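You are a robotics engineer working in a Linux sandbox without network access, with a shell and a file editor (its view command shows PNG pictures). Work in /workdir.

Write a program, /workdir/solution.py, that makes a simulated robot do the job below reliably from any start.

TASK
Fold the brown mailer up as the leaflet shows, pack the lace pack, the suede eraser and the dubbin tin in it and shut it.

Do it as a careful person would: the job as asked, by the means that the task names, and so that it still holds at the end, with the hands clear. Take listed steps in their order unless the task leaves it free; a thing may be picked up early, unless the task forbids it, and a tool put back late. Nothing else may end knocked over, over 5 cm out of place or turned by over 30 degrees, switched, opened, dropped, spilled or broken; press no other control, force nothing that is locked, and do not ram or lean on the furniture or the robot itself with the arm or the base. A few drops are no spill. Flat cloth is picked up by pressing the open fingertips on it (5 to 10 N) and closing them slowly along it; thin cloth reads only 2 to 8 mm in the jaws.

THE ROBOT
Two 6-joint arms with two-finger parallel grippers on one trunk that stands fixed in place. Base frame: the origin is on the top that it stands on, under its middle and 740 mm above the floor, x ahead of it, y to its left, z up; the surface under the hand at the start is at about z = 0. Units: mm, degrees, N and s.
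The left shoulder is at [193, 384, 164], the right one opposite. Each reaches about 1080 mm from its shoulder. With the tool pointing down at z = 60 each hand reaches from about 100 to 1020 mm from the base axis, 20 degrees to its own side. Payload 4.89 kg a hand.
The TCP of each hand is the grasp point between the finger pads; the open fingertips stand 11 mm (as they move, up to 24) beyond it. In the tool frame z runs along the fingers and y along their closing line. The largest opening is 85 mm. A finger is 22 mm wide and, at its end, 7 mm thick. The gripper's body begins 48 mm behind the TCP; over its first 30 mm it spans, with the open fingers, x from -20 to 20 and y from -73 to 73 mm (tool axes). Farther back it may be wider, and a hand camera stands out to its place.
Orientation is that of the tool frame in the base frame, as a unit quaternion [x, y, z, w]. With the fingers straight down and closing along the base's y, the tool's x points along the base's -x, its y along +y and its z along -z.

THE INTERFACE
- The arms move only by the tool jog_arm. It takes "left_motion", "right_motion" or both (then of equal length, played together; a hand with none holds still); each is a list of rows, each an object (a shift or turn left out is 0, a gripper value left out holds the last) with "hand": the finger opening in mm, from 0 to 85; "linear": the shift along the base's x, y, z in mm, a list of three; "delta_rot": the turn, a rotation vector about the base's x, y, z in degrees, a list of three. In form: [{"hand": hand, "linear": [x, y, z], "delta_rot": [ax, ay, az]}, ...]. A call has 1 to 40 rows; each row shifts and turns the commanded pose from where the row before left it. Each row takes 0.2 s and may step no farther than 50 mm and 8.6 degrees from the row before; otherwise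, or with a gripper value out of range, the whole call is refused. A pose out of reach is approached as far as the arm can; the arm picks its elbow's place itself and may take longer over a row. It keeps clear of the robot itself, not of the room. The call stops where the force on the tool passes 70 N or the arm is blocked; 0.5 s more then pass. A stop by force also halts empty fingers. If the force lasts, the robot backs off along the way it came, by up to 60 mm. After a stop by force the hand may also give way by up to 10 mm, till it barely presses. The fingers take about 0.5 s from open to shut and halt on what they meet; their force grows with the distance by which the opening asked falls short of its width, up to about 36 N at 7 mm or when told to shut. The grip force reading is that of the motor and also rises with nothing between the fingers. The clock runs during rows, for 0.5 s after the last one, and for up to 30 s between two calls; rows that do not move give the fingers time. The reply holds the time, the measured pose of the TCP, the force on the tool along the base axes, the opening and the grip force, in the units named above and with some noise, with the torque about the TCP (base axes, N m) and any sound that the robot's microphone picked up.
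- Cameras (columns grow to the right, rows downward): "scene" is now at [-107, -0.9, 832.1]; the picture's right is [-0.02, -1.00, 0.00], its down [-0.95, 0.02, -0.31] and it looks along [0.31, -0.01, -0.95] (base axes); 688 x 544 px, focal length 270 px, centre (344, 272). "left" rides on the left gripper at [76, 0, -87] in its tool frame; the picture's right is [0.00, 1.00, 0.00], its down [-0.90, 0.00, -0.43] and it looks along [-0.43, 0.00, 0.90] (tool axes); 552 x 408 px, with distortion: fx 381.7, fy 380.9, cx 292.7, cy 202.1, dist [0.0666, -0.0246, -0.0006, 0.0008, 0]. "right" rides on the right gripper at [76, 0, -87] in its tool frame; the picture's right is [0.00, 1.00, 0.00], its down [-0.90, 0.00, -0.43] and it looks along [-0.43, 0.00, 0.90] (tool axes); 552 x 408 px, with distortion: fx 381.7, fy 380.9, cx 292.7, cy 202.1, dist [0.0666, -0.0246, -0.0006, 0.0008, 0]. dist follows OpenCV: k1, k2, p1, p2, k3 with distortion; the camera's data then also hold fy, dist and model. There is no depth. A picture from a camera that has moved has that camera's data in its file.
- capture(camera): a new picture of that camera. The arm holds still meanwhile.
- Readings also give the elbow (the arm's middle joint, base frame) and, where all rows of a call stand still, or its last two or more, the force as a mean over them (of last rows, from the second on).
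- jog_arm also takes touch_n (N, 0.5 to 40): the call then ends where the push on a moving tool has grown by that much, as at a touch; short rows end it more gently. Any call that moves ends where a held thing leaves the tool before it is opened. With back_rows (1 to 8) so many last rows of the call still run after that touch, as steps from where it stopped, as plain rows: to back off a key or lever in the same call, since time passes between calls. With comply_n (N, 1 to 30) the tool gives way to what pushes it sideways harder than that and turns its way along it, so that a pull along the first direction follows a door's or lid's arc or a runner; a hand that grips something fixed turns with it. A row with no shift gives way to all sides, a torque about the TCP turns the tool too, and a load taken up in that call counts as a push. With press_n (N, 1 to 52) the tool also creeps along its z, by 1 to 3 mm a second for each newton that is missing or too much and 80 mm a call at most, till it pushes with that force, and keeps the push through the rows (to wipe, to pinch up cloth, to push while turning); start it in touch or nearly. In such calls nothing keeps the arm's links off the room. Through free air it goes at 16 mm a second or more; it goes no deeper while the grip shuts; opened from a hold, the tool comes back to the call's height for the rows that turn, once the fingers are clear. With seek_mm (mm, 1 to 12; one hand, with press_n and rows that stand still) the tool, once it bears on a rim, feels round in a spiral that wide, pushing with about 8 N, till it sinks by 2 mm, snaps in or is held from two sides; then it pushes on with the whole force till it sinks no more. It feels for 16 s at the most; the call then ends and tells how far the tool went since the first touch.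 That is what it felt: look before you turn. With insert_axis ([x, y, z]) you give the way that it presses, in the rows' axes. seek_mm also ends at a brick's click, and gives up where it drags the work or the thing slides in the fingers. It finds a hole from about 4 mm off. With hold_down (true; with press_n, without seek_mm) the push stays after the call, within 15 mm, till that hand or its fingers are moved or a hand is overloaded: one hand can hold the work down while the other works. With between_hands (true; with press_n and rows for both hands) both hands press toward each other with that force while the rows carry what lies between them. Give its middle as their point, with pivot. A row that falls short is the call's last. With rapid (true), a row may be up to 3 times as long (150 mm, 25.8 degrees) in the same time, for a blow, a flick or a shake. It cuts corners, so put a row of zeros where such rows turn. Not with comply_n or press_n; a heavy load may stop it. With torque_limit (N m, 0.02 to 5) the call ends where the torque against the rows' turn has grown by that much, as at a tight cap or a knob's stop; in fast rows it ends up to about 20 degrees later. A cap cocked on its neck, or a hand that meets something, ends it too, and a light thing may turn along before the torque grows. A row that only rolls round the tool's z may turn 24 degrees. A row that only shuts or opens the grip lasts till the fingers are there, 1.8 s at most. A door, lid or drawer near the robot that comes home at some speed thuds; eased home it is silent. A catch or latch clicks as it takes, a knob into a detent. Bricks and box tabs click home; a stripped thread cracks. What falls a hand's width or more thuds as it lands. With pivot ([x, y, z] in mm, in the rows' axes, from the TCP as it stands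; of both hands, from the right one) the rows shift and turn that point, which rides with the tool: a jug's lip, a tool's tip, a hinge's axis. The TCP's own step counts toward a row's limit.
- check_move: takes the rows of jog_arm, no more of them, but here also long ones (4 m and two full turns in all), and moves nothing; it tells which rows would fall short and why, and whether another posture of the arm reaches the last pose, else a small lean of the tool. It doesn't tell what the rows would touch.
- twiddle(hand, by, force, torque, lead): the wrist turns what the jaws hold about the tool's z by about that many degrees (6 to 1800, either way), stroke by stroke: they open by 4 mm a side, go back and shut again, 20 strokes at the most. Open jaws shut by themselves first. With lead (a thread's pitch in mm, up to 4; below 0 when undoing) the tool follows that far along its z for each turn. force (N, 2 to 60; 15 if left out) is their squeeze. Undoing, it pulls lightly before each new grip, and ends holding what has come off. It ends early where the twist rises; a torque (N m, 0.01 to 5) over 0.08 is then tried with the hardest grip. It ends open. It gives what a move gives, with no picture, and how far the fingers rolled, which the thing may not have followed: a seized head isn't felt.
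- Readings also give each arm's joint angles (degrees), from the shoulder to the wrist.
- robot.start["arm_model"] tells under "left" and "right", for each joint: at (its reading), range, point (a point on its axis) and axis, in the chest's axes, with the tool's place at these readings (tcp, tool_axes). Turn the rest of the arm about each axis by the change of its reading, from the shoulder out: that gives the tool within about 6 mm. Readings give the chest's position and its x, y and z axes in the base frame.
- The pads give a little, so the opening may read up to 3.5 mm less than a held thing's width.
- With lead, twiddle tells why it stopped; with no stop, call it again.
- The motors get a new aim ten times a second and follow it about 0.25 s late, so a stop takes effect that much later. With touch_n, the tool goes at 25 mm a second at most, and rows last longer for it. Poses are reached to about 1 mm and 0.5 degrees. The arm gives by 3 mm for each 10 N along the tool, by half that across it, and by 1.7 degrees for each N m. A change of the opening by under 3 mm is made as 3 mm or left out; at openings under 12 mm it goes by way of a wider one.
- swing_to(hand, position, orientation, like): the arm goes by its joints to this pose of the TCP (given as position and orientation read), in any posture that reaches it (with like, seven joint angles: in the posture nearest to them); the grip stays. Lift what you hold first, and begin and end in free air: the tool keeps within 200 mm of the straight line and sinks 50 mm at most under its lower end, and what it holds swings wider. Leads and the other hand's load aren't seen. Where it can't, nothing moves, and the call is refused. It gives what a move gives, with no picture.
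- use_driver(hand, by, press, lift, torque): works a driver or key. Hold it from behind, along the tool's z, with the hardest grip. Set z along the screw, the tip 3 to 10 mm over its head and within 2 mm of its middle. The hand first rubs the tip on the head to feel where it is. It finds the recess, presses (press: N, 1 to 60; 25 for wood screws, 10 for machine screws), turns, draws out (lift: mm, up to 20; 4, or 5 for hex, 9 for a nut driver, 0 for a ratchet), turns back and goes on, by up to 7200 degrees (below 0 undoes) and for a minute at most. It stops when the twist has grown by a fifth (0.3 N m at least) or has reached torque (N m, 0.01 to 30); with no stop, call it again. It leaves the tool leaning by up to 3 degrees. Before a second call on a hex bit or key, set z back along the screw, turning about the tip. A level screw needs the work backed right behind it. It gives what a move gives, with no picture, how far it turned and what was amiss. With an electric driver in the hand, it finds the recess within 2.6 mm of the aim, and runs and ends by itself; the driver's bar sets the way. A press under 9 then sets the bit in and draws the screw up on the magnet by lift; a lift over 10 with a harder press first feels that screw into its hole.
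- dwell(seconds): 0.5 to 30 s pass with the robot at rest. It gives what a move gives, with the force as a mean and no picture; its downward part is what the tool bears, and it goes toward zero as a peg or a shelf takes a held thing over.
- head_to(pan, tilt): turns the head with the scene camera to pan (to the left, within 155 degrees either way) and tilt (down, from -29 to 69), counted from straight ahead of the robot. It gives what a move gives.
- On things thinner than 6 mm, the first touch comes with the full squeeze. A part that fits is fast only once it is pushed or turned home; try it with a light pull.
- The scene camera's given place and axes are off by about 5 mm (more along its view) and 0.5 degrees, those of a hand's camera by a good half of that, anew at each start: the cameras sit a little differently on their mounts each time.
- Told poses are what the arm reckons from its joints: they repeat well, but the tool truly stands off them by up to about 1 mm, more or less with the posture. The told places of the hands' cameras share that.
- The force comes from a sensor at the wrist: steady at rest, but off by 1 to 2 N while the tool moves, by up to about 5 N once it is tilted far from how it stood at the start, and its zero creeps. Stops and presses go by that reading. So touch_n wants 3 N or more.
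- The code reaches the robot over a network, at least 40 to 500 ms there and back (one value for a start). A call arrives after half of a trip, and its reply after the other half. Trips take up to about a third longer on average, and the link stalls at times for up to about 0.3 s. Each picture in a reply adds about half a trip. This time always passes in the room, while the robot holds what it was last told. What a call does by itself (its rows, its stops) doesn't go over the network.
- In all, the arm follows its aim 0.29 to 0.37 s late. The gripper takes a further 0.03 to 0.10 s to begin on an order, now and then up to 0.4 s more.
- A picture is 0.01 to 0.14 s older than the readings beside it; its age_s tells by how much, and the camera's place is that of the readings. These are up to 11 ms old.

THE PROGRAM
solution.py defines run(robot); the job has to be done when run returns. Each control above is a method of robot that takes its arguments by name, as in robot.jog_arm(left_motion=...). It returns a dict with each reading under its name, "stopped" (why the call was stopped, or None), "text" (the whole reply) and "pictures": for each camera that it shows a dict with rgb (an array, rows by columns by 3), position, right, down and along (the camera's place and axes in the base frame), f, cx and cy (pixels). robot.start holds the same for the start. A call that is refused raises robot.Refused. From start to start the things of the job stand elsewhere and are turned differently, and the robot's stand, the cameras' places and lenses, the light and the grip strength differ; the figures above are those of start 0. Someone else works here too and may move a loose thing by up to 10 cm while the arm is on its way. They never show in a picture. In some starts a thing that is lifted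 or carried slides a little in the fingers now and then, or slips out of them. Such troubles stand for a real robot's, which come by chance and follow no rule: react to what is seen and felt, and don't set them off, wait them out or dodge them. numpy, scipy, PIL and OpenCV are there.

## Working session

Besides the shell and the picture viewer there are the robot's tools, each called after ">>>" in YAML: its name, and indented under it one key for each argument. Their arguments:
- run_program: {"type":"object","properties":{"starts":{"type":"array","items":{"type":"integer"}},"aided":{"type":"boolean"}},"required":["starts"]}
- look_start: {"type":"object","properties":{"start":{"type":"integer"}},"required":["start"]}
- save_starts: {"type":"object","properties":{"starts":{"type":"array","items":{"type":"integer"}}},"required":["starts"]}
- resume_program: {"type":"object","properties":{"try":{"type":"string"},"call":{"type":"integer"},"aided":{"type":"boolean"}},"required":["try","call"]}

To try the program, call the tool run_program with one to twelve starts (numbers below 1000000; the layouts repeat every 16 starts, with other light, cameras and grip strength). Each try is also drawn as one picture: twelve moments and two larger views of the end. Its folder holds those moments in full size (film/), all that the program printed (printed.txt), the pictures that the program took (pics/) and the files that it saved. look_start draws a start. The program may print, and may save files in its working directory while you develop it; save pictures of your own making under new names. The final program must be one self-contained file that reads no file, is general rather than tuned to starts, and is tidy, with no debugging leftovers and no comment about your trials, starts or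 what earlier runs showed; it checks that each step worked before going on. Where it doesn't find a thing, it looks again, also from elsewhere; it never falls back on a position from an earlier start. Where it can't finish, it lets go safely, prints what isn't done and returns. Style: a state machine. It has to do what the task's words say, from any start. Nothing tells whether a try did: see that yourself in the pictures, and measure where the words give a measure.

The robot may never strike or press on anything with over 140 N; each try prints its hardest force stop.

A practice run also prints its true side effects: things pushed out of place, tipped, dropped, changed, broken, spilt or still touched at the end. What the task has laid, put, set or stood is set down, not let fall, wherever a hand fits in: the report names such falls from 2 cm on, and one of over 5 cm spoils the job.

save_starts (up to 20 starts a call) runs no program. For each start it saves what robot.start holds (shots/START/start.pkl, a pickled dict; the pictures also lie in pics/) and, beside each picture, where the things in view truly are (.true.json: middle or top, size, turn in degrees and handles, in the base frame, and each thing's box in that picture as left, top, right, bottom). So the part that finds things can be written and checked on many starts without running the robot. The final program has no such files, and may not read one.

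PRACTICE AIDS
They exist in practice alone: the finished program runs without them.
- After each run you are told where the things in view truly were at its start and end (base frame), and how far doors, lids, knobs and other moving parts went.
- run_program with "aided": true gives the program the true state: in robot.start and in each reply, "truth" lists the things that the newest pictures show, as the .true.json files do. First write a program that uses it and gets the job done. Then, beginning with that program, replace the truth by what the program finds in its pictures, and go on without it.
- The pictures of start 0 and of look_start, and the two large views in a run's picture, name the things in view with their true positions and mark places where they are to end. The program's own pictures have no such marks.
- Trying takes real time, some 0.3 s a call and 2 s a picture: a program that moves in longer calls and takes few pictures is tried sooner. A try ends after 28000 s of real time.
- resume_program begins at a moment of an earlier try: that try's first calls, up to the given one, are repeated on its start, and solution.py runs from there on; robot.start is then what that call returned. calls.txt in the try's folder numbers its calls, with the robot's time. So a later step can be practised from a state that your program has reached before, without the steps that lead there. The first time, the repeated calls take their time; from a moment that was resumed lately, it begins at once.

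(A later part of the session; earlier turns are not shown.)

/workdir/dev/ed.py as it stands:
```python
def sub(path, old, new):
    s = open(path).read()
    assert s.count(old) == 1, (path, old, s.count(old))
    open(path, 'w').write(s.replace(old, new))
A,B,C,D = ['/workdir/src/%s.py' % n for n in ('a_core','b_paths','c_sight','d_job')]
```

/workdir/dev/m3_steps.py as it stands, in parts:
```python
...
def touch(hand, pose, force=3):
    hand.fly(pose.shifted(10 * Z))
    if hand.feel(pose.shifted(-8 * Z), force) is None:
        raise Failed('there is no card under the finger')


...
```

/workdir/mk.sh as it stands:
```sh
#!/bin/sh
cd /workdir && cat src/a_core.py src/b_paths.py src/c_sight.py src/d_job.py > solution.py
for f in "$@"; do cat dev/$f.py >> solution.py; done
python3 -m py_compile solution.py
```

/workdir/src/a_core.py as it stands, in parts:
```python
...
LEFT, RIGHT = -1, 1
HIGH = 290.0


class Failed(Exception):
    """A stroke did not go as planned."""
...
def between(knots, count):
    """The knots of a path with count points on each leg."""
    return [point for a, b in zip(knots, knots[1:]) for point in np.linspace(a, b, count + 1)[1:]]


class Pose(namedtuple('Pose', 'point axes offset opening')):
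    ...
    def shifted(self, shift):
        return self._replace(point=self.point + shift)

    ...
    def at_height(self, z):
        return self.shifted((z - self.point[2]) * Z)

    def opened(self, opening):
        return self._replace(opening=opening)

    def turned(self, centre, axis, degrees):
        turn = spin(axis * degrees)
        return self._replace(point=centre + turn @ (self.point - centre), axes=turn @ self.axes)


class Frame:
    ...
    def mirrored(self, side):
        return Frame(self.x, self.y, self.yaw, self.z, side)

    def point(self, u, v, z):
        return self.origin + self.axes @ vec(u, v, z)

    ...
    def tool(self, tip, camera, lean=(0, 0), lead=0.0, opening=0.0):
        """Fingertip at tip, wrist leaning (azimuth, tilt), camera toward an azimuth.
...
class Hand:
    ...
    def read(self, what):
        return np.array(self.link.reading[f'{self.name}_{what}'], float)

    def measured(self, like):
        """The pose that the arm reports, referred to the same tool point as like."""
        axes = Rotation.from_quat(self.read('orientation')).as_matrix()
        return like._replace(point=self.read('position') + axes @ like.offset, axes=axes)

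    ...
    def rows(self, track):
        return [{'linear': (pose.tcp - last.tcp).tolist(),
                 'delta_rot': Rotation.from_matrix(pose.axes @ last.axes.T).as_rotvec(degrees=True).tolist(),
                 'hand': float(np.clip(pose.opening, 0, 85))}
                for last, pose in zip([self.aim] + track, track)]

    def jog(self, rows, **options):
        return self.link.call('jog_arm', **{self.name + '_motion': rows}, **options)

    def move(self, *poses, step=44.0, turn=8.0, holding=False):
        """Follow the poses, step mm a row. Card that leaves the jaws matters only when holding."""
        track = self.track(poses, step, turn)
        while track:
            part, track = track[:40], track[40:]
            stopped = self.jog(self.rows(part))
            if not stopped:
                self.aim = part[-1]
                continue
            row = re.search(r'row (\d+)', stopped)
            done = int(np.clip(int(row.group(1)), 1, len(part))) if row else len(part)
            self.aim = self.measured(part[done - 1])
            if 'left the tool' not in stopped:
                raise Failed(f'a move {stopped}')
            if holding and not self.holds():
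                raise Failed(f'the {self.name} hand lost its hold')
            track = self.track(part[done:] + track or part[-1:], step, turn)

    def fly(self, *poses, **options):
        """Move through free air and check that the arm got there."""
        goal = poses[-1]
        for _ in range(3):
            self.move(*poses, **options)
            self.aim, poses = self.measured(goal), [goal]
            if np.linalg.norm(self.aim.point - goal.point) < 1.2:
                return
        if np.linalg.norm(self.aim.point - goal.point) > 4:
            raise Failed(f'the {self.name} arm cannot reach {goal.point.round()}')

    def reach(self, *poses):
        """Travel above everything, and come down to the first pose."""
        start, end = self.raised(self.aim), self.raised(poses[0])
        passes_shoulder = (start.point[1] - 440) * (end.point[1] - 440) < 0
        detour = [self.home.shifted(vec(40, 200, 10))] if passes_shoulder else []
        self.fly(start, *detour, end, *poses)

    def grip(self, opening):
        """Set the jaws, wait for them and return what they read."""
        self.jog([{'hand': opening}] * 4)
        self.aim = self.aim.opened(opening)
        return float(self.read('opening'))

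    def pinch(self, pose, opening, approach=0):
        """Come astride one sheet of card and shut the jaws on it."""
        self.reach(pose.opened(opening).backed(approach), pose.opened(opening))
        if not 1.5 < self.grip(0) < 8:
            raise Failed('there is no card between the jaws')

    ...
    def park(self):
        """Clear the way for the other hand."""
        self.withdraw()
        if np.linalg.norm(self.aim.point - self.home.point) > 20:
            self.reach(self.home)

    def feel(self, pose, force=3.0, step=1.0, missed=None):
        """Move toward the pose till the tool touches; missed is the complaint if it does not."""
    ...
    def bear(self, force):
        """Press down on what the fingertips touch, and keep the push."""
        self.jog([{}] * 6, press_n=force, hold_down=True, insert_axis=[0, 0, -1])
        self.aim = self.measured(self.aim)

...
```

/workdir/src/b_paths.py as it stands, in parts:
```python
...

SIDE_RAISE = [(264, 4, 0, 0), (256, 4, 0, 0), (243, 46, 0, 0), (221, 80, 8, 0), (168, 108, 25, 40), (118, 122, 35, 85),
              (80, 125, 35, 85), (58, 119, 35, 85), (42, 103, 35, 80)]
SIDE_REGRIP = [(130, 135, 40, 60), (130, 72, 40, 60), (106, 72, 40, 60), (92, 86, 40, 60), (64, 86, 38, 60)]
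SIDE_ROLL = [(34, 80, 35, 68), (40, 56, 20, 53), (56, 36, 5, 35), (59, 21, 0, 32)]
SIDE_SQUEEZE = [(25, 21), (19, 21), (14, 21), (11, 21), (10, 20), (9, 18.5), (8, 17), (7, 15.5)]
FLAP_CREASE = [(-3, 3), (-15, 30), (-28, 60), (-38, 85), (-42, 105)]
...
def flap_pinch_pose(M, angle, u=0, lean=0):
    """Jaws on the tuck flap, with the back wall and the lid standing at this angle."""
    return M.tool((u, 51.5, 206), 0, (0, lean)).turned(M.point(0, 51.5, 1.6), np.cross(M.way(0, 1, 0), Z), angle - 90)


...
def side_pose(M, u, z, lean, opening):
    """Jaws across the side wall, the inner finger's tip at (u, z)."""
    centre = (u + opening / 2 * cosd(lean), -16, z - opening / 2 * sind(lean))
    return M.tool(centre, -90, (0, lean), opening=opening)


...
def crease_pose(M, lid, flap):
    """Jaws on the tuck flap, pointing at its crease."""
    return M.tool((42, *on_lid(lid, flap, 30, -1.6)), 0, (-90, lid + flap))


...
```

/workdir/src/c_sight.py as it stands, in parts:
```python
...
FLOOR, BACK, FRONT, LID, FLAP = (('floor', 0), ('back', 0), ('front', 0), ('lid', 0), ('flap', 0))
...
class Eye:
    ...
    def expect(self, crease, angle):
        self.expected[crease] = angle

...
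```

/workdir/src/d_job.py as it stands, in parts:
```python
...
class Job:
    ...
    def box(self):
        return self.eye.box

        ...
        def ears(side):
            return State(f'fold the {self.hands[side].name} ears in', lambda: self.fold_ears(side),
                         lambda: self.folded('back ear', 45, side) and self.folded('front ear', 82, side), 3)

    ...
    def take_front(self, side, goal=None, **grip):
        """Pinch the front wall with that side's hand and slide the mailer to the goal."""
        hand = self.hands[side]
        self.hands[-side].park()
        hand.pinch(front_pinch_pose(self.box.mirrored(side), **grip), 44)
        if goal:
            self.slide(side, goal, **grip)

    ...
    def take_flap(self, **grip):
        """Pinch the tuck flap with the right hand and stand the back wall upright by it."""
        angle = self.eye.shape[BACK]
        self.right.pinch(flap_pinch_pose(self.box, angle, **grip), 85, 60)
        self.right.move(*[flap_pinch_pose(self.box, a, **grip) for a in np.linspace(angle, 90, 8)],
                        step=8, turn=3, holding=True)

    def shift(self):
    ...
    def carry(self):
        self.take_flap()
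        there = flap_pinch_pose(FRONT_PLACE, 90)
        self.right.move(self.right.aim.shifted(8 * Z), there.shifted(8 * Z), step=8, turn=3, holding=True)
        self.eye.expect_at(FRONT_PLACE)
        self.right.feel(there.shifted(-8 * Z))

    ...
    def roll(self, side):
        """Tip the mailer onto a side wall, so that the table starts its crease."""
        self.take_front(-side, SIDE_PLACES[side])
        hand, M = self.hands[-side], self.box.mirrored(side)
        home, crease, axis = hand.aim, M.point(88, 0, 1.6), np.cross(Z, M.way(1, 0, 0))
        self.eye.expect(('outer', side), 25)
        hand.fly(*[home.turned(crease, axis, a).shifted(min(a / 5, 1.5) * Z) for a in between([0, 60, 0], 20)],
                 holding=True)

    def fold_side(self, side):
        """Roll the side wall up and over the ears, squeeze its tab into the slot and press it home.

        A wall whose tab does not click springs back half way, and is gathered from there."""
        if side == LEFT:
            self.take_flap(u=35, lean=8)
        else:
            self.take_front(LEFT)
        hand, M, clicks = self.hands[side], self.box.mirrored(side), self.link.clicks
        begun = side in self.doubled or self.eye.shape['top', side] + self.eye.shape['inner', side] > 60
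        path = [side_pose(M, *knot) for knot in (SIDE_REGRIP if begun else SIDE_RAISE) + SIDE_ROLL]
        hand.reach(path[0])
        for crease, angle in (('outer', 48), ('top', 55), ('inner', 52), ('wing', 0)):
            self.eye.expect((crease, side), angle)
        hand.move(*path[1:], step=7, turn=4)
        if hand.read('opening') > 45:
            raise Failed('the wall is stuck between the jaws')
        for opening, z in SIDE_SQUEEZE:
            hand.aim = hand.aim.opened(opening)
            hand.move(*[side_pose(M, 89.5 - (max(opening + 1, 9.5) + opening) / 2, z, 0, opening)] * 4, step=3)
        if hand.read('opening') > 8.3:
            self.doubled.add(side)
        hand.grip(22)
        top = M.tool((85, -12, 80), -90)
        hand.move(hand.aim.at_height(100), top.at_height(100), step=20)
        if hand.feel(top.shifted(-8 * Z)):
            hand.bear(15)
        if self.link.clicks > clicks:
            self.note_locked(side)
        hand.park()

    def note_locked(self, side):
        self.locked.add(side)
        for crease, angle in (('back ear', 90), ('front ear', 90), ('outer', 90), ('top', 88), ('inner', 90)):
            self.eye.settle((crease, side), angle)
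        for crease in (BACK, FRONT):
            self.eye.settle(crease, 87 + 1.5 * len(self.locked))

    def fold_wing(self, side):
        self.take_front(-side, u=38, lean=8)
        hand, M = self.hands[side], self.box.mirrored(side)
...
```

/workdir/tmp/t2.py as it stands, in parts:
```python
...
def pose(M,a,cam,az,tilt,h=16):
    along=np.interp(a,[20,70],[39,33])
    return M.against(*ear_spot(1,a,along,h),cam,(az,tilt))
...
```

```bash
cd /workdir; cat src/c_sight.py
```

```text
# ---------------------------------------------------------------- shapes

def strip(length, near, far=None):
    return [(0, -near), (length, -(far or near)), (length, far or near), (0, near)]


def block(along, across, up):
    return np.array([(a, b, c) for a in along for b in across for c in up], float)


def mailer_panels():
    """Each crease: the panel that it is on, its place and heading there, and the outline beyond it."""
    ear = [(0, 3), (43, 3), (47, 7), (47, 61), (24, 74.5), (0, 74.5)]
    wing = [(0, 3), (20, 7), (37, 16), (52, 29), (65.5, 45), (65.5, 70), (0, 96)]
    flap = [(a, side * b) for a, b in [(0, 72.5), (46, 72.5), (58, 69), (65.5, 61), (68.5, 50)] for side in (-1, 1)]
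    panels = {FLOOR: (None, (51.5, 0), 180, strip(103, 88)),
              BACK: (None, (51.5, 0), 0, strip(75.5, 85)),
              FRONT: (FLOOR, (103, 0), 0, strip(75.5, 85)),
              LID: (BACK, (75.5, 0), 0, strip(99.5, 77.5)),
              FLAP: (LID, (99.5, 0), 0, flap)}
    for side in (LEFT, RIGHT):
        panels.update({('back ear', side): (BACK, (0, 85 * side), 90 * side, ear),
                       ('front ear', side): (FRONT, (0, 85 * side), 90 * side, ear),
                       ('wing', side): (LID, (0, 77.5 * side), 90 * side, wing),
                       ('outer', side): (FLOOR, (51.5, 88 * side), 90 * side, strip(76, 53.5)),
                       ('top', side): (('outer', side), (76, 0), 0, strip(6.5, 49)),
                       ('inner', side): (('top', side), (6.5, 0), 0, strip(74, 49, 46.5))})
    return {crease: (parent, vec(*place, 0), np.column_stack([bearing(heading), abs(bearing(heading + 90)), Z]),
                     np.array([(*corner, face) for face in (-1.6, 1.6) for corner in outline]))
            for crease, (parent, place, heading, outline) in panels.items()}


FLOOR, BACK, FRONT, LID, FLAP = (('floor', 0), ('back', 0), ('front', 0), ('lid', 0), ('flap', 0))
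PANELS = mailer_panels()
PLACE = {'x': 30, 'y': 30, 'yaw': 10}
MOUNT = {('mount', i): spread for i, spread in enumerate([2, 2, 4, 0.3, 0.3, 0.3])}

# A good is known by its coloured solids and their range of tint, counted from the card's; its place in
# the box is at (u, v), and length leaves room for the eraser's bare end whichever way it points.
Good = namedtuple('Good', 'name solids tints length width u v')
SLEEVE = [block((-22, 22), across, up)
          for across, up in [((-14.2, 14.2), (16, 17)), ((-14.2, -14), (2, 17)), ((14, 14.2), (2, 17))]]
TIN_LID = [np.array([26.7 * bearing(a) + z * Z for a in range(0, 360, 18) for z in (10, 17)])]
GOODS = (Good('lace pack', [block((-44.7, 44.7), (-15.7, 15.7), (1, 17))], ((-0.2, 0.38), (0.2, 9)), 90, 32, -48, 2.5),
         Good('suede eraser', SLEEVE, ((-9, -0.25), (-0.42, 9)), 84, 29, 49, 2),
         Good('dubbin tin', TIN_LID, ((0.25, -9), (9, 0.08)), 54, 54, 1, 2))
BARE_METAL = (-0.3, -0.4), (-0.03, -0.08)


def frame_of(shape):
    return Frame(shape['x'], shape['y'], shape['yaw'])


def panel_frames(shape):
    """Origin and axes of each panel: away from its crease, along it, and toward the inside."""
    box = frame_of(shape)
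    frames = {None: (box.point(0, 0, 1.6), box.axes[:, [1, 0, 2]])}
    for crease, (parent, place, heading, _) in PANELS.items():
        (origin, axes), c, s = frames[parent], cosd(shape[crease]), sind(shape[crease])
        frames[crease] = origin + axes @ place, axes @ heading @ np.array([[c, 0, -s], [0, 1, 0], [s, 0, c]])
    return frames


def mailer_solids(shape):
    frames = panel_frames(shape)
    return [frames[crease][0] + panel[3] @ frames[crease][1].T for crease, panel in PANELS.items()]


def stowage_fault(good, place):
    """The least shift (u, v) that brings a good in the box clear of where the wings and the tuck flap come down."""
    half = np.abs(place.axes[:2, :2]) @ (good.length / 2, good.width / 2)
    half_u, half_v = half if good.length > good.width else (good.width / 2,) * 2
    return vec(np.clip(place.x, half_u - 75, 75 - half_u) - place.x, max(half_v - 46.5 - place.y, 0))


def good_solids(good, shape):
    place = frame_of(shape)
    return [place.point(0, 0, shape['z']) + solid @ (place.axes @ spin(shape['tilt'] * Y)).T for solid in good.solids]


# ---------------------------------------------------------------- sight

FINGERS = [np.int32([(0, 408), (0, 372), (45, 345), (105, 272), (148, 268), (155, 320), (108, 408)]),
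           np.int32([(437, 268), (430, 320), (478, 408), (552, 408), (552, 355), (482, 272)])]


class View:
    """A picture without distortion; match is 1 where it shows the thing sought, -1 where not, 0 where unknown."""

    def __init__(self, picture, zoom=1.0):
        focal, centre = vec(picture['f'], picture['fy']), vec(picture['cx'], picture['cy'])
        self.focal, self.centre = zoom * focal, zoom * (centre + 0.5) - 0.5
        self.position = np.array(picture['position'])
        self.axes = np.column_stack([picture[axis] for axis in ('right', 'down', 'along')])
        lens = np.column_stack([focal[0] * X, focal[1] * Y, vec(*centre, 1)]), np.array(picture['dist'])
        layers = np.dstack([picture['rgb'], cv2.fillPoly(np.ones(picture['rgb'].shape[:2]), FINGERS, 0)])
        layers = cv2.resize(cv2.undistort(np.float32(layers), *lens), None, None, zoom, zoom, cv2.INTER_AREA)
        self.free = cv2.erode(layers[..., 3], np.ones((11, 11)), borderValue=0) > 0.99
        logs = np.log(cv2.GaussianBlur(layers[..., :3], (0, 0), 0.7) + 4)
        self.brightness, self.tint = logs[..., 1], logs[..., :2] - logs[..., 1:]
        self.match = None

    def camera(self, shape):
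        mount = [shape[key] for key in MOUNT]
        return self.position + self.axes @ mount[:3], self.axes @ spin(mount[3:])

    def project(self, points, shape):
        position, axes = self.camera(shape)
        local = (points - position) @ axes
        return self.centre + self.focal * local[..., :2] / np.maximum(local[..., 2:], 1)

    def locate(self, pixel, z, shape):
        """The point at height z that a pixel shows."""
        position, axes = self.camera(shape)
        ray = axes @ vec(*(pixel - self.centre) / self.focal, 1)
        return position + ray * (z - position[2]) / ray[2]

    def outlines(self, solids, shape):
        return np.split(self.project(np.vstack(solids), shape), np.cumsum([len(solid) for solid in solids[:-1]]))

    def paint(self, solids, shape, shrink=1):
        """The solids' silhouette; filling makes it a pixel too wide, which the erosion takes off."""
        canvas = np.zeros(np.array(self.free.shape) // shrink, np.uint8)
        for pixels in self.outlines(solids, shape):
            cv2.fillConvexPoly(canvas, cv2.convexHull(np.int32(((pixels + 0.5) / shrink - 1) * 8)), 1, shift=3)
        return cv2.erode(canvas, np.ones((2, 2)))

    def edges(self, solids, shape, reach):
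        """Points on the solids' outline (two corners and a share), each with its normal and the picture's edge."""
        marks, first = [], 0
        for pixels in self.outlines(solids, shape):
            hull = cv2.convexHull(pixels.astype(np.float32), returnPoints=False)[:, 0]
            for a, b in zip(hull, np.roll(hull, -1)):
                count = int(np.linalg.norm(pixels[b] - pixels[a]) / 5)
                marks += [(first + a, first + b, (i + 0.5) / count) for i in range(count)]
            first += len(pixels)
        marks, corners = np.reshape(marks, (-1, 3)), np.vstack(solids)
        ends = self.project(corners[marks[:, :2].astype(int)], shape)
        normals = (ends[:, 1] - ends[:, 0])[:, ::-1] * [1, -1]
        normals /= np.linalg.norm(normals, axis=1, keepdims=True)
        spots = self.project(marked(corners, marks), shape)

        def across(picture, steps):
            return sample(picture, spots[:, None] + steps[:, None] * normals[:, None])

        bare = across(self.paint(solids, shape), vec(2.5, 5)).max(axis=1) < 0.5
        seen = bare & (across(self.free, vec(-3, 3)).min(axis=1) > 0.5)
        steps = np.arange(-reach - 2, reach + 2.1, 0.5)
        drop = cv2.filter2D(across(self.match, steps), -1, np.sign(np.arange(4., -5, -1))[None] / 8)[:, 4:-4]
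        best = np.argmax(drop - 0.15 * np.abs(steps[4:-4]) / reach, axis=1)
        edges = spots + steps[4 + best, None] * normals
        clear = drop[np.arange(len(best)), best] > 0.4
        return marks[seen], normals[seen], edges[seen], clear[seen]


def sample(picture, pixels):
    return cv2.remap(picture.astype(np.float32), pixels.astype(np.float32), None, cv2.INTER_LINEAR)


def marked(corners, marks):
    share = marks[:, 2:]
    return (1 - share) * corners[marks[:, 0].astype(int)] + share * corners[marks[:, 1].astype(int)]


class Fit:
    """Lays a model (from a shape to convex solids) on what the views show."""

    def __init__(self, model, views):
        self.model, self.views = model, views
        self.small = [cv2.resize(np.float32(view.match), None, fx=1 / 3, fy=1 / 3, interpolation=cv2.INTER_AREA)
                      for view in views]

    def cover(self, shape):
        """Pixels under the model that show the thing, less those that do not."""
        solids = self.model(shape)
        return 9 * sum(np.vdot(view.paint(solids, shape, 3), small) for view, small in zip(self.views, self.small))

    def place(self, shape, turns, reach):
        """The best of the turns, and of the shifts within reach pixels."""
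        view, margin, shapes = self.views[-1], reach // 3, []
        padded = cv2.copyMakeBorder(self.small[-1], *[margin] * 4, cv2.BORDER_CONSTANT, value=0)
        middle = vec(shape['x'], shape['y'], np.vstack(self.model(shape))[:, 2].mean())
        for turn in turns:
            turned = {**shape, 'yaw': shape['yaw'] + turn}
            figure = view.paint(self.model(turned), shape, 3).astype(np.float32)
            shift = 3 * (vec(*cv2.minMaxLoc(cv2.matchTemplate(padded, figure, cv2.TM_CCORR))[3]) - margin)
            turned['x'], turned['y'], _ = view.locate(view.project(middle, shape) + shift, middle[2], shape)
            shapes.append(turned)
        return max([shape] + shapes, key=self.cover)

    def bend(self, shape, crease, angles):
        """The best of a crease's angles; where the pictures do not tell, it stays as it is."""
        return max([shape] + [{**shape, crease: angle} for angle in angles],
                   key=lambda bent: self.cover(bent) - 4 * abs(bent[crease] - shape[crease]))

    def refine(self, shape, prior, spreads):
        """Draw the model's outline onto the pictures' edges; also gives the share of it that lies on them."""
        keys, spread = list(spreads), np.array(list(spreads.values()), float)
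        for reach in (12, 9, 6, 4, 3, 3):
            found = [view.edges(self.model(shape), shape, reach) for view in self.views]

            def misses(trial):
                corners = np.vstack(self.model(trial))
                return np.concatenate([((view.project(marked(corners, marks), trial) - edges) * normals).sum(axis=1)
                                       for view, (marks, normals, edges, _) in zip(self.views, found)])

            miss, clear, step = misses(shape), np.concatenate([edges[3] for edges in found]), np.zeros(len(keys))
            slopes = np.column_stack([(misses({**shape, key: shape[key] + 0.1}) - miss) / 0.1 for key in keys])
            pull = vec(*[prior[key] - shape[key] for key in keys]) / spread ** 2
            for scale in (reach, reach / 2, reach / 3, reach / 3):
                weighted = slopes.T * clear / (1 + ((miss + slopes @ step) / scale) ** 2) / 4
                step = np.linalg.solve(weighted @ slopes + np.diag(spread ** -2), pull - weighted @ miss)
            shape = {**shape, **{key: shape[key] + change for key, change in zip(keys, step)}}
        return shape, np.sum(clear & (np.abs(miss + slopes @ step) < 2)) / max(len(miss), 20)


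class Eye:
    """The right hand's camera, and what it has measured of the mailer."""

    def __init__(self, hand):
        self.hand, self.found, self.tint = hand, False, None
        self.shape = dict.fromkeys(['x', 'y', 'yaw', *PANELS, *MOUNT], 0.0)
        self.rest = dict.fromkeys(PANELS, 0.0)
        self.expected, self.settled, self.overview = {}, set(), None
        self.contents, self.lost = {}, set()

    @property
    def box(self):
        return frame_of({**self.shape, **self.expected})

    def expect(self, crease, angle):
        self.expected[crease] = angle

    def expect_at(self, place):
        self.expected.update(x=place.x, y=place.y, yaw=place.yaw)

    def settle(self, crease, angle):
        """Take note of a crease that the locked walls keep at this angle."""
        self.shape[crease] = self.rest[crease] = angle
        self.expected.pop(crease, None)
        self.settled.add(crease)

    def view(self, zoom=1.0):
        return View(self.hand.link.robot.capture(camera=self.hand.name)['pictures'][self.hand.name], zoom)

    def card_view(self, pose):
        """In any light card is warmer than the table by the same amount; what is warmer still tells nothing."""
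        self.hand.reach(pose)
        view = self.view()
        warmth = view.tint.sum(axis=2)
        if not self.found:
            counts, levels = np.histogram(warmth[view.free], 200, (-0.6, 1.4))
            counts = np.convolve(counts, np.hanning(11), 'same')
            level = levels[np.argmax(counts[:-24] * counts[24:])] + 0.245
            self.tint = np.median(view.tint[np.abs(warmth - level) < 0.08], axis=0)
        view.match = np.interp(warmth - self.tint.sum(), [-0.22, -0.02, 0.08, 0.16], [-1, 1, 1, 0]) * view.free
        return view

    def survey(self, stand):
        """Find the flat blank, and from its known outline how the camera sits on its mount."""
        views = [self.card_view(view_pose(stand + 470 * Z, stand, X))]
        fit, shape = Fit(mailer_solids, views), {**self.shape, 'x': stand[0], 'y': stand[1], 'yaw': 0}
        for turns, reach in ((range(0, 360, 5), 180), (range(-4, 5), 30), ([0], 9)):
            shape = fit.place(shape, turns, reach)
        shape, agreement = fit.refine(shape, shape, PLACE)
        if agreement < 0.3:
            raise Failed('the blank is not in sight')
        box = frame_of(shape)
        middle = np.maximum(box.point(0, 50, 0), vec(200, -300, 0))
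        views += [self.card_view(view_pose(middle + z * Z, middle, box.way(*below, 0)))
                  for z, below in ((450, (-1, 0.1)), (450, (1, 0.1)), (260, (0, 1)))]
        shape, agreement = Fit(mailer_solids, views).refine(shape, shape, {**PLACE, **MOUNT})
        if agreement < 0.6:
            raise Failed('the views of the blank do not agree')
        self.shape, self.found = {**shape, 'yaw': (shape['yaw'] + 270) % 360 - 270}, True

    def look(self):
        """Measure the mailer anew; where the fit is poor, look from elsewhere and search more widely."""
        box, lying = self.box, max(self.shape[BACK], self.expected.get(BACK, 0)) < 50
        free = [crease for crease in PANELS if crease not in self.settled and (crease != FLOOR or lying)]
        loose = [crease for crease in free if crease in self.expected or crease in (FLOOR, BACK)]
        for u, v, z in ((0, -20, 440), (-50, -60, 480), (50, 0, 480)):
            eye = np.maximum(box.point(u, v, z), vec(190, -300, 0))
            view = self.card_view(view_pose(eye, box.point(0, 25, 0), box.way(0, 1, 0)))
            shape, agreement = self.measure(view, free, loose, 48 if u else 8)
            if agreement > 0.6:
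                shape[BACK], shape[FLOOR] = shape[BACK] + shape[FLOOR], 0.0
                shape.update({ear: ear_angle(view, shape, ear) for ear in loose if 'ear' in ear[0] and shape[ear] > 20})
                self.rest.update({crease: shape[crease] for crease in loose})
                self.shape, self.expected, self.overview = shape, {}, view
                return
            box, loose = frame_of(shape), free
        raise Failed('the mailer does not look as it should')

    def measure(self, view, free, loose, turn):
        """Search from the expected shape, and from the last seen one in case that agrees clearly better."""
        fit, finds = Fit(mailer_solids, [view]), []
        spreads = {**dict.fromkeys(self.settled, 0.4), **dict.fromkeys(free, 2), **dict.fromkeys(loose, 10), **PLACE}
        for shape in [{**self.shape, **self.expected}] + [self.shape] * bool(self.expected):
            for turns, reach in ((range(-turn, turn + 1, 4), 120), ((-2, 0, 2), 15)):
                shape = fit.place(shape, turns, reach)
                for crease in loose:
                    shape = fit.bend(shape, crease, range(0, 25, 3) if crease == FLOOR else range(-21, 112, 3))
            prior = {**shape, **self.rest, **{crease: shape[crease] for crease in loose}}
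            finds.append(fit.refine(shape, prior, spreads))
        return finds[-1] if finds[-1][1] > finds[0][1] + 0.03 else finds[0]

    def spot(self, good, view, base=4.0, play=1.0):
        """Where a good is whose underside is near the height base; None if the view does not show it."""
        tint = view.tint - self.tint
        inside = np.minimum(tint - good.tints[0], good.tints[1] - tint).min(axis=2)
        view.match = cv2.morphologyEx(np.clip(inside / 0.1, -1, 1), cv2.MORPH_CLOSE, np.ones((5, 5))) * view.free
        fit, best, place = Fit(lambda trial: good_solids(good, trial), [view]), 0.45, None
        _, _, blobs, middles = cv2.connectedComponentsWithStats(np.uint8(view.match > 0))
        for area, middle in zip(blobs[1:, cv2.CC_STAT_AREA], middles[1:]):
            x, y, _ = view.locate(middle, base + 14, self.shape)
            shape = {**self.shape, 'x': x, 'y': y, 'yaw': -90, 'z': base, 'tilt': 0}
            if 0.2 < area / max(view.paint(fit.model(shape), shape).sum(), 1) < 2:
                shape = fit.place(fit.place(shape, range(0, 180, 10), 21), range(-6, 7, 3), 9)
                shape, agreement = fit.refine(shape, shape, {**PLACE, 'z': play, 'tilt': play})
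                if agreement > best:
                    yaw = (shape['yaw'] + 205) % 180 - 205 if good.length > good.width else -90
                    best, place = agreement, Frame(shape['x'], shape['y'], yaw)
        return place

    def sight(self, good, view):
        """Spot a good that lies somewhere, and note whether that is in the box."""
        place = self.spot(good, view)
        if place:
            u, v, _ = self.box.local(place.origin)
            self.contents[good.name] = Frame(u, v, place.yaw - self.box.yaw) if abs(u) < 80 and abs(v) < 50 else None
        return place

    def in_box(self, good):
        """A good's place in the box's frame, or None.

        One that is hidden is where it was last seen or put; one that is lost may be lying upside down."""
        if not self.sight(good, self.overview) and good.name in self.lost:
            self.sight(good._replace(tints=BARE_METAL), self.overview)
        return self.contents.get(good.name)

    def find(self, good):
        """Search the tray, then the table round the box."""
        for eye, target, below in (((150, 90, 300), (130, 260, 0), Y), ((190, 40, 430), (240, 120, 0), X),
                                   ((200, -85, 470), (250, -85, 0), X)):
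            self.hand.reach(view_pose(vec(*eye), vec(*target), below))
            place = self.sight(good, self.view())
            if place:
                return place
        self.lost.add(good.name)
        raise Failed(f'the {good.name} is not in sight')

    def follow(self, good, place):
        """Come down over a good, looking again till it stays where it was seen."""
        for z in (120, 60, 60, 60):
            self.hand.fly(carry_pose(place, z, 85))
            before, place = place, self.spot(good, self.view())
            if not place:
                break
            if z == 60 and place.near(before, 5):
                return place
        raise Failed(f'the {good.name} has been moved')

    def overhang(self, good):
        """How far the held good's middle is from the fingertips; where glare hides it, touch has to tell."""
        tips = self.hand.aim.point
        place = self.spot(good, self.view(0.5), tips[2] - 6, 2)
        overhang = (place.origin - tips) * (1, 1, 0) if place else np.zeros(3)
        if np.linalg.norm(overhang) > 16:
            raise Failed(f'the {good.name} has slid in the jaws')
        return overhang


def ear_angle(view, shape, ear):
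    """A folded ear stands in front of other card, so it is told by the flutes in its cut edge."""
    rim = np.array(between([vec(4, 74.5, 0), vec(24, 74.5, 0), vec(46, 62, 0)], 10))

    def ripple(angle):
        origin, axes = panel_frames({**shape, ear: angle})[ear]
        lines = sample(view.brightness, view.project(origin + np.stack([rim, rim - 3.5 * Z]) @ axes.T, shape))
        on, beside = np.abs(np.diff(lines)).mean(axis=1)
        return on - beside

    return float(max(range(15, 120), key=ripple))
```

```bash
cd /workdir; cp -r src src_ctx11a; cat > /tmp/e1.py <<'EOF'
exec(open('/workdir/dev/ed.py').read())
sub(A, "HIGH = 290.0\n", "HIGH, LOW = 290.0, 95.0\nBUMP = 30.0\n")
sub(A, "def move(self, *poses, step=44.0, turn=8.0, holding=False):", "def move(self, *poses, step=44.0, turn=8.0, holding=False, **options):")
sub(A, "            stopped = self.jog(self.rows(part))\n", "            stopped = self.jog(self.rows(part), **options)\n")
sub(A, '''        """Move through free air and check that the arm got there."""''', '''        """Move through free air and check that the arm got there; what it falls short, it goes by touch."""''')
sub(A, "            self.aim, poses = self.measured(goal), [goal]\n", "            self.aim, poses, options = self.measured(goal), [goal], {**options, 'touch_n': BUMP}\n")
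sub(A, '''        """Travel above everything, and come down to the first pose."""''', '''        """Travel above everything and come down to the first pose; low among the walls, go by touch."""''')
sub(A, '''        self.fly(start, *detour, end, *poses)
''', '''        if poses[-1].point[2] > LOW:
            self.fly(start, *detour, end, *poses)
        else:
            self.fly(start, *detour, end, poses[0].at_height(max(poses[0].point[2], LOW)))
            self.fly(*poses, step=5, touch_n=BUMP)
''')
sub(B, '''SIDE_RAISE = [(264, 4, 0, 0), (256, 4, 0, 0), (243, 46, 0, 0), (221, 80, 8, 0), (168, 108, 25, 40), (118, 122, 35, 85),
              (80, 125, 35, 85), (58, 119, 35, 85), (42, 103, 35, 80)]
SIDE_REGRIP = [(130, 135, 40, 60), (130, 72, 40, 60), (106, 72, 40, 60), (92, 86, 40, 60), (64, 86, 38, 60)]
''', '''SIDE_HOOK = [(264, 4, 0, 0), (256, 4, 0, 0), (243, 46, 0, 0), (221, 80, 8, 0)]
SIDE_RAISE = [(168, 108, 25, 40), (118, 122, 35, 85), (80, 125, 35, 85), (58, 119, 35, 85), (42, 103, 35, 80)]
SIDE_ABOVE = [(130, 135, 40, 60)]
SIDE_REGRIP = [(130, 72, 40, 60), (106, 72, 40, 60), (92, 86, 40, 60), (64, 86, 38, 60)]
''')
sub(D, '''        """Pinch the tuck flap with the right hand and stand the back wall upright by it."""
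        angle = self.eye.shape[BACK]
        self.right.pinch(flap_pinch_pose(self.box, angle, **grip), 85, 60)
        self.right.move(*[flap_pinch_pose(self.box, a, **grip) for a in np.linspace(angle, 90, 8)],
                        step=8, turn=3, holding=True)
''', '''        self.right.pinch(flap_pinch_pose(self.box, self.eye.shape[BACK], **grip), 85, 60)

    def stand_back_wall(self, **grip):
        """Stand the back wall upright by the tuck flap, which the right hand has taken."""
        self.right.move(*[flap_pinch_pose(self.box, a, **grip) for a in np.linspace(self.eye.shape[BACK], 90, 8)],
                        step=8, turn=3, holding=True)
''')
sub(D, '''        self.take_flap()
        there =''', '''        self.take_flap()
        self.stand_back_wall()
        there =''')
sub(D, '''        hand.fly(*[home.turned(crease, axis, a).shifted(min(a / 5, 1.5) * Z) for a in between([0, 60, 0], 20)],
                 holding=True)
''', '''        swing = [home.turned(crease, axis, a).shifted(min(a / 5, 1.5) * Z) for a in between([0, 60, 0], 20)]
        hand.move(*swing[:-5], holding=True)
        hand.fly(*swing[-5:], holding=True, touch_n=BUMP)
''')
s = open(D).read()
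a = s.index("    def fold_side(self, side):"); b = s.index("    def note_locked")
s = s[:a] + '''    def fold_side(self, side):
        """Roll a side wall up and over the ears.

        The first wall needs the back wall held upright, but only once it is hooked: the back ear would press it flat.
        A wall whose tab has not clicked springs back half way, and is gathered from there."""
        hand, M, shape = self.hands[side], self.box.mirrored(side), self.eye.shape
        begun = shape['outer', side] > 30 and (side in self.doubled or shape['top', side] + shape['inner', side] > 60)
        hook, sweep = (SIDE_ABOVE, SIDE_REGRIP) if begun else (SIDE_HOOK, SIDE_RAISE)
        if side == LEFT:
            self.take_flap(u=35, lean=8)
        else:
            self.take_front(LEFT)
        hand.reach(side_pose(M, *hook[0]))
        self.doubled.discard(side)
        for crease, angle in (('outer', 48), ('top', 55), ('inner', 52), ('wing', 0)):
            self.eye.expect((crease, side), angle)
        hand.move(*[side_pose(M, *knot) for knot in hook[1:]], step=7, turn=4)
        if side == LEFT:
            self.stand_back_wall(u=35, lean=8)
        hand.move(*[side_pose(M, *knot) for knot in sweep + SIDE_ROLL], step=7, turn=4)
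        if hand.read('opening') > 45:
            raise Failed('the wall is stuck between the jaws')
        self.latch(side)
        hand.park()

    def latch(self, side):
        """Squeeze the doubled wall slowly, so that its tab finds the slot, and press it down till it clicks."""
        hand, M, clicks = self.hands[side], self.box.mirrored(side), self.link.clicks
        for opening, z in SIDE_SQUEEZE:
            hand.aim = hand.aim.opened(opening)
            hand.move(*[side_pose(M, 89.5 - (max(opening + 1, 9.5) + opening) / 2, z, 0, opening)] * 4, step=3)
        if hand.read('grasp_force') > 3:
            self.doubled.add(side)
        hand.grip(22)
        top = M.tool((85, -12, 80), -90)
        hand.move(hand.aim.at_height(100), top.at_height(100), step=20)
        if hand.feel(top.shifted(-8 * Z)):
            hand.bear(15)
        if self.link.clicks > clicks:
            self.note_locked(side)

''' + s[b:]
open(D, 'w').write(s)
EOF
python3 /tmp/e1.py; grep -h "heard" runs/061*/log.txt | sort | sed 's/\[[0-9]*\]//' | sort | uniq -c; grep -n "heard" runs/061_start200/log.txt; sed -n 1,400p runs/061_start200/calls.txt | awk 'NR>=205 && NR<=235' | cut -c1-150; tail -3 runs/061_start200/calls.txt | cut -c1-150; grep -h "^sq" runs/064*/printed.txt
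```

```text
     24    heard: click
17:  [229] heard: click
23:  [311] heard: click
205 534.4 s jog_arm
206 535.9 s jog_arm
207 544.8 s jog_arm
208 546.6 s jog_arm
209 547.9 s jog_arm
210 550.0 s jog_arm
211 553.6 s jog_arm
212 553.9 s capture
213 558.3 s jog_arm
214 560.5 s jog_arm
215 564.4 s jog_arm
216 568.7 s jog_arm
217 578.2 s jog_arm
218 581.9 s jog_arm
219 583.5 s jog_arm
220 585.4 s jog_arm
221 587.1 s jog_arm
222 588.8 s jog_arm
223 590.4 s jog_arm
224 592.1 s jog_arm
225 593.7 s jog_arm
226 595.4 s jog_arm
227 597.6 s jog_arm
228 600.4 s jog_arm
229 605.8 s jog_arm
230 607.9 s jog_arm
231 609.2 s jog_arm
232 611.0 s jog_arm
233 614.1 s jog_arm
234 615.2 s jog_arm
235 617.0 s jog_arm
480 1208.2 s jog_arm
481 1208.4 s capture
482 1211.6 s jog_arm
sq 25 26.5 4.0 0
sq 19 22.0 9.7 0
sq 14 15.7 4.4 0
sq 11 12.4 6.1 0
sq 10 11.5 4.8 0
sq 9 10.4 7.2 0
sq 8 10.4 9.7 0
sq 7 9.2 11.3 1
squeezed tip [ 84. -15.  21.] F [ 2.  -1.2 13.8] op 9.2 g 11.3 box (array([-1.,  1.,  2.]), -93.0, 0) IW [81.  1. 41.] LOW=90 LWT=80 LIW=100 LBE=90 LFE=90 BW=89 FW=88
```

```bash
cd /workdir; ./mk.sh x_log; python3 -c "import solution"; awk 'length>120' src/*.py | head; grep -h "Trying" runs/06[12]_*/log.txt runs/05[6-9]_*/printed.txt runs/060*/printed.txt | sed 's/^\[[0-9]*\] //' | sed 's/[0-9.]\+/N/g' | sort | uniq -c | sort -rn | cut -c1-170 | head -30; grep -h overhang runs/061*/log.txt | awk '{print $3,$4,$5,$6}' | tr '\n' ';'
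```

```text
        hand.move(*[crease_pose(B, *knot) for knot in between(FLAP_CREASE, 8) + between([FLAP_CREASE[-1], (5, 45)], 16)],
     25 Trying to pack the dubbin tin: the dubbin tin is not in sightN
     18 Trying to pack the lace pack: the lace pack has been movedN
     16 Trying to lock the left wall: the tab did not clickN
     13 Trying to pack the lace pack: SABOTAGE, droppedN
     10 Trying to pack the suede eraser: SABOTAGE, droppedN
     10 Trying to pack the dubbin tin: SABOTAGE, droppedN
      8 Trying to pack the suede eraser: the suede eraser is not in sightN
      8 Trying to make room round the mailer: the right arm cannot reach [ N -N   N]N
      6 Trying to pack the suede eraser: the right arm cannot reach [N  N  N]N
      6 Trying to lock the right wall: the tab did not clickN
      5 Trying to lock the left wall: the right arm stopped in row N (right hand): the force on the tool passed its limit at N N (the readings are from after the stop); t
      4 Trying to pack the lace pack: there is no room for the fingers beside the lace packN
      4 Trying to lock the left wall: the wall is stuck between the jawsN
      3 Trying to raise the front wall: the edge of the card is not thereN
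      2 Trying to raise the front wall: the left arm stopped in row N (right hand): the force on the tool passed its limit at N N (the readings are from after the stop); 
      2 Trying to pack the lace pack: the right arm stopped in row N (right hand): the force on the tool passed its limit at N N (the readings are from after the stop); t
      2 Trying to lock the left wall: the right arm stopped in row N (right hand): the arm was blocked (hand on something outside); the commanded pose is now the measured
      2 Trying to lock the left wall: the left arm stopped in row N (left hand): the force on the tool passed its limit at N N (the readings are from after the stop); the
      2 Trying to lock the left wall: SABOTAGE, stroke cutN
      2 Trying to fold the left ears in: the right arm cannot reach [ N -N   N]N
      1 Trying to tuck the right back ear in: a move stopped in row N (right hand): the force on the tool passed its limit at N N (the readings are from after the stop); 
      1 Trying to start the right wall: the left hand lost its holdN
      1 Trying to start the right wall: a move stopped in row N (left hand): the force on the tool passed its limit at N N (the readings are from after the stop); the com
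      1 Trying to pack the suede eraser: there is no room for the fingers beside the suede eraserN
      1 Trying to pack the suede eraser: there is no card between the jawsN
      1 Trying to pack the suede eraser: the right arm stopped in row N (right hand): the force on the tool passed its limit at N N (the readings are from after the stop)
      1 Trying to pack the lace pack: the right arm cannot reach [N N  N]N
      1 Trying to pack the lace pack: the right arm cannot reach [N  N  N]N
      1 Trying to pack the lace pack: the lace pack meets the rimN
      1 Trying to pack the dubbin tin: there is no room for the fingers beside the dubbin tinN
[ 0. -1.4] ag1.00;[-0.2 1.4] ag0.81 ;[-0.5 -1.8] ag1.00 ;[ 0.9 -1.5] ag1.00;[0.3 1.6] ag0.47 ;[ 0.2 -3.6] ag0.97;[ 0.4 -1.4] ag1.00;[-0.4 1.7] ag0.82 ;[ 0.6 -1.9] ag1.00;[-0.1 -1.4] ag1.00 ;[-0.6 2.8] ag0.83 ;[-0.2 -1.8] ag1.00 ;[ 0.5 -2.2] ag1.00;[0.7 1.9] ag0.78 ;[ 0.7 -1.8] ag1.00;[-0.5 -1. ] ag1.00;[-0.8 1.6] ag0.83 ;[-0.5 -2.6] ag0.97 ;[-0.6 -1.9] ag1.00 ;[0.8 3.3] ag0.79 ;[ 1. -1.5] ag0.94;[ 0.7 -0.8] ag0.98;[0.6 2.7] ag0.81 ;[ 0.2 -1. ];[0.5 0.1] ag0.95 ;[-0. 1.9] ag0.82 ;[ 0.5 -2.7] ag1.00;[ 0.9 -1. ];[0.7 3. ] ag0.83;[ 0.5 -1.3] ag1.00;[-0.4 -1.1] ag1.00 ;[-0.2 3.5] ag0.81 ;[-0.8 -2.2] ag1.00 ;[ 0.3 -0.4] ag0.95;[0.1 2.8] ag0.71 ;[-0.1 -3.3] ag1.00 ;
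```

```bash
cd /workdir; cat > /tmp/e2.py <<'EOF'
exec(open('/workdir/dev/ed.py').read())
sub(D, '''        hand.move(*[crease_pose(B, *knot) for knot in between(FLAP_CREASE, 8) + between([FLAP_CREASE[-1], (5, 45)], 16)],
                  step=8, turn=4, holding=True)
''', '''        knots = between(FLAP_CREASE, 8) + between([FLAP_CREASE[-1], (5, 45)], 16)
        hand.move(*[crease_pose(B, *knot) for knot in knots], step=8, turn=4, holding=True)
''')
EOF
python3 /tmp/e2.py; ./mk.sh x_log; python3 -c "import solution"
```

```text
(no output)
```

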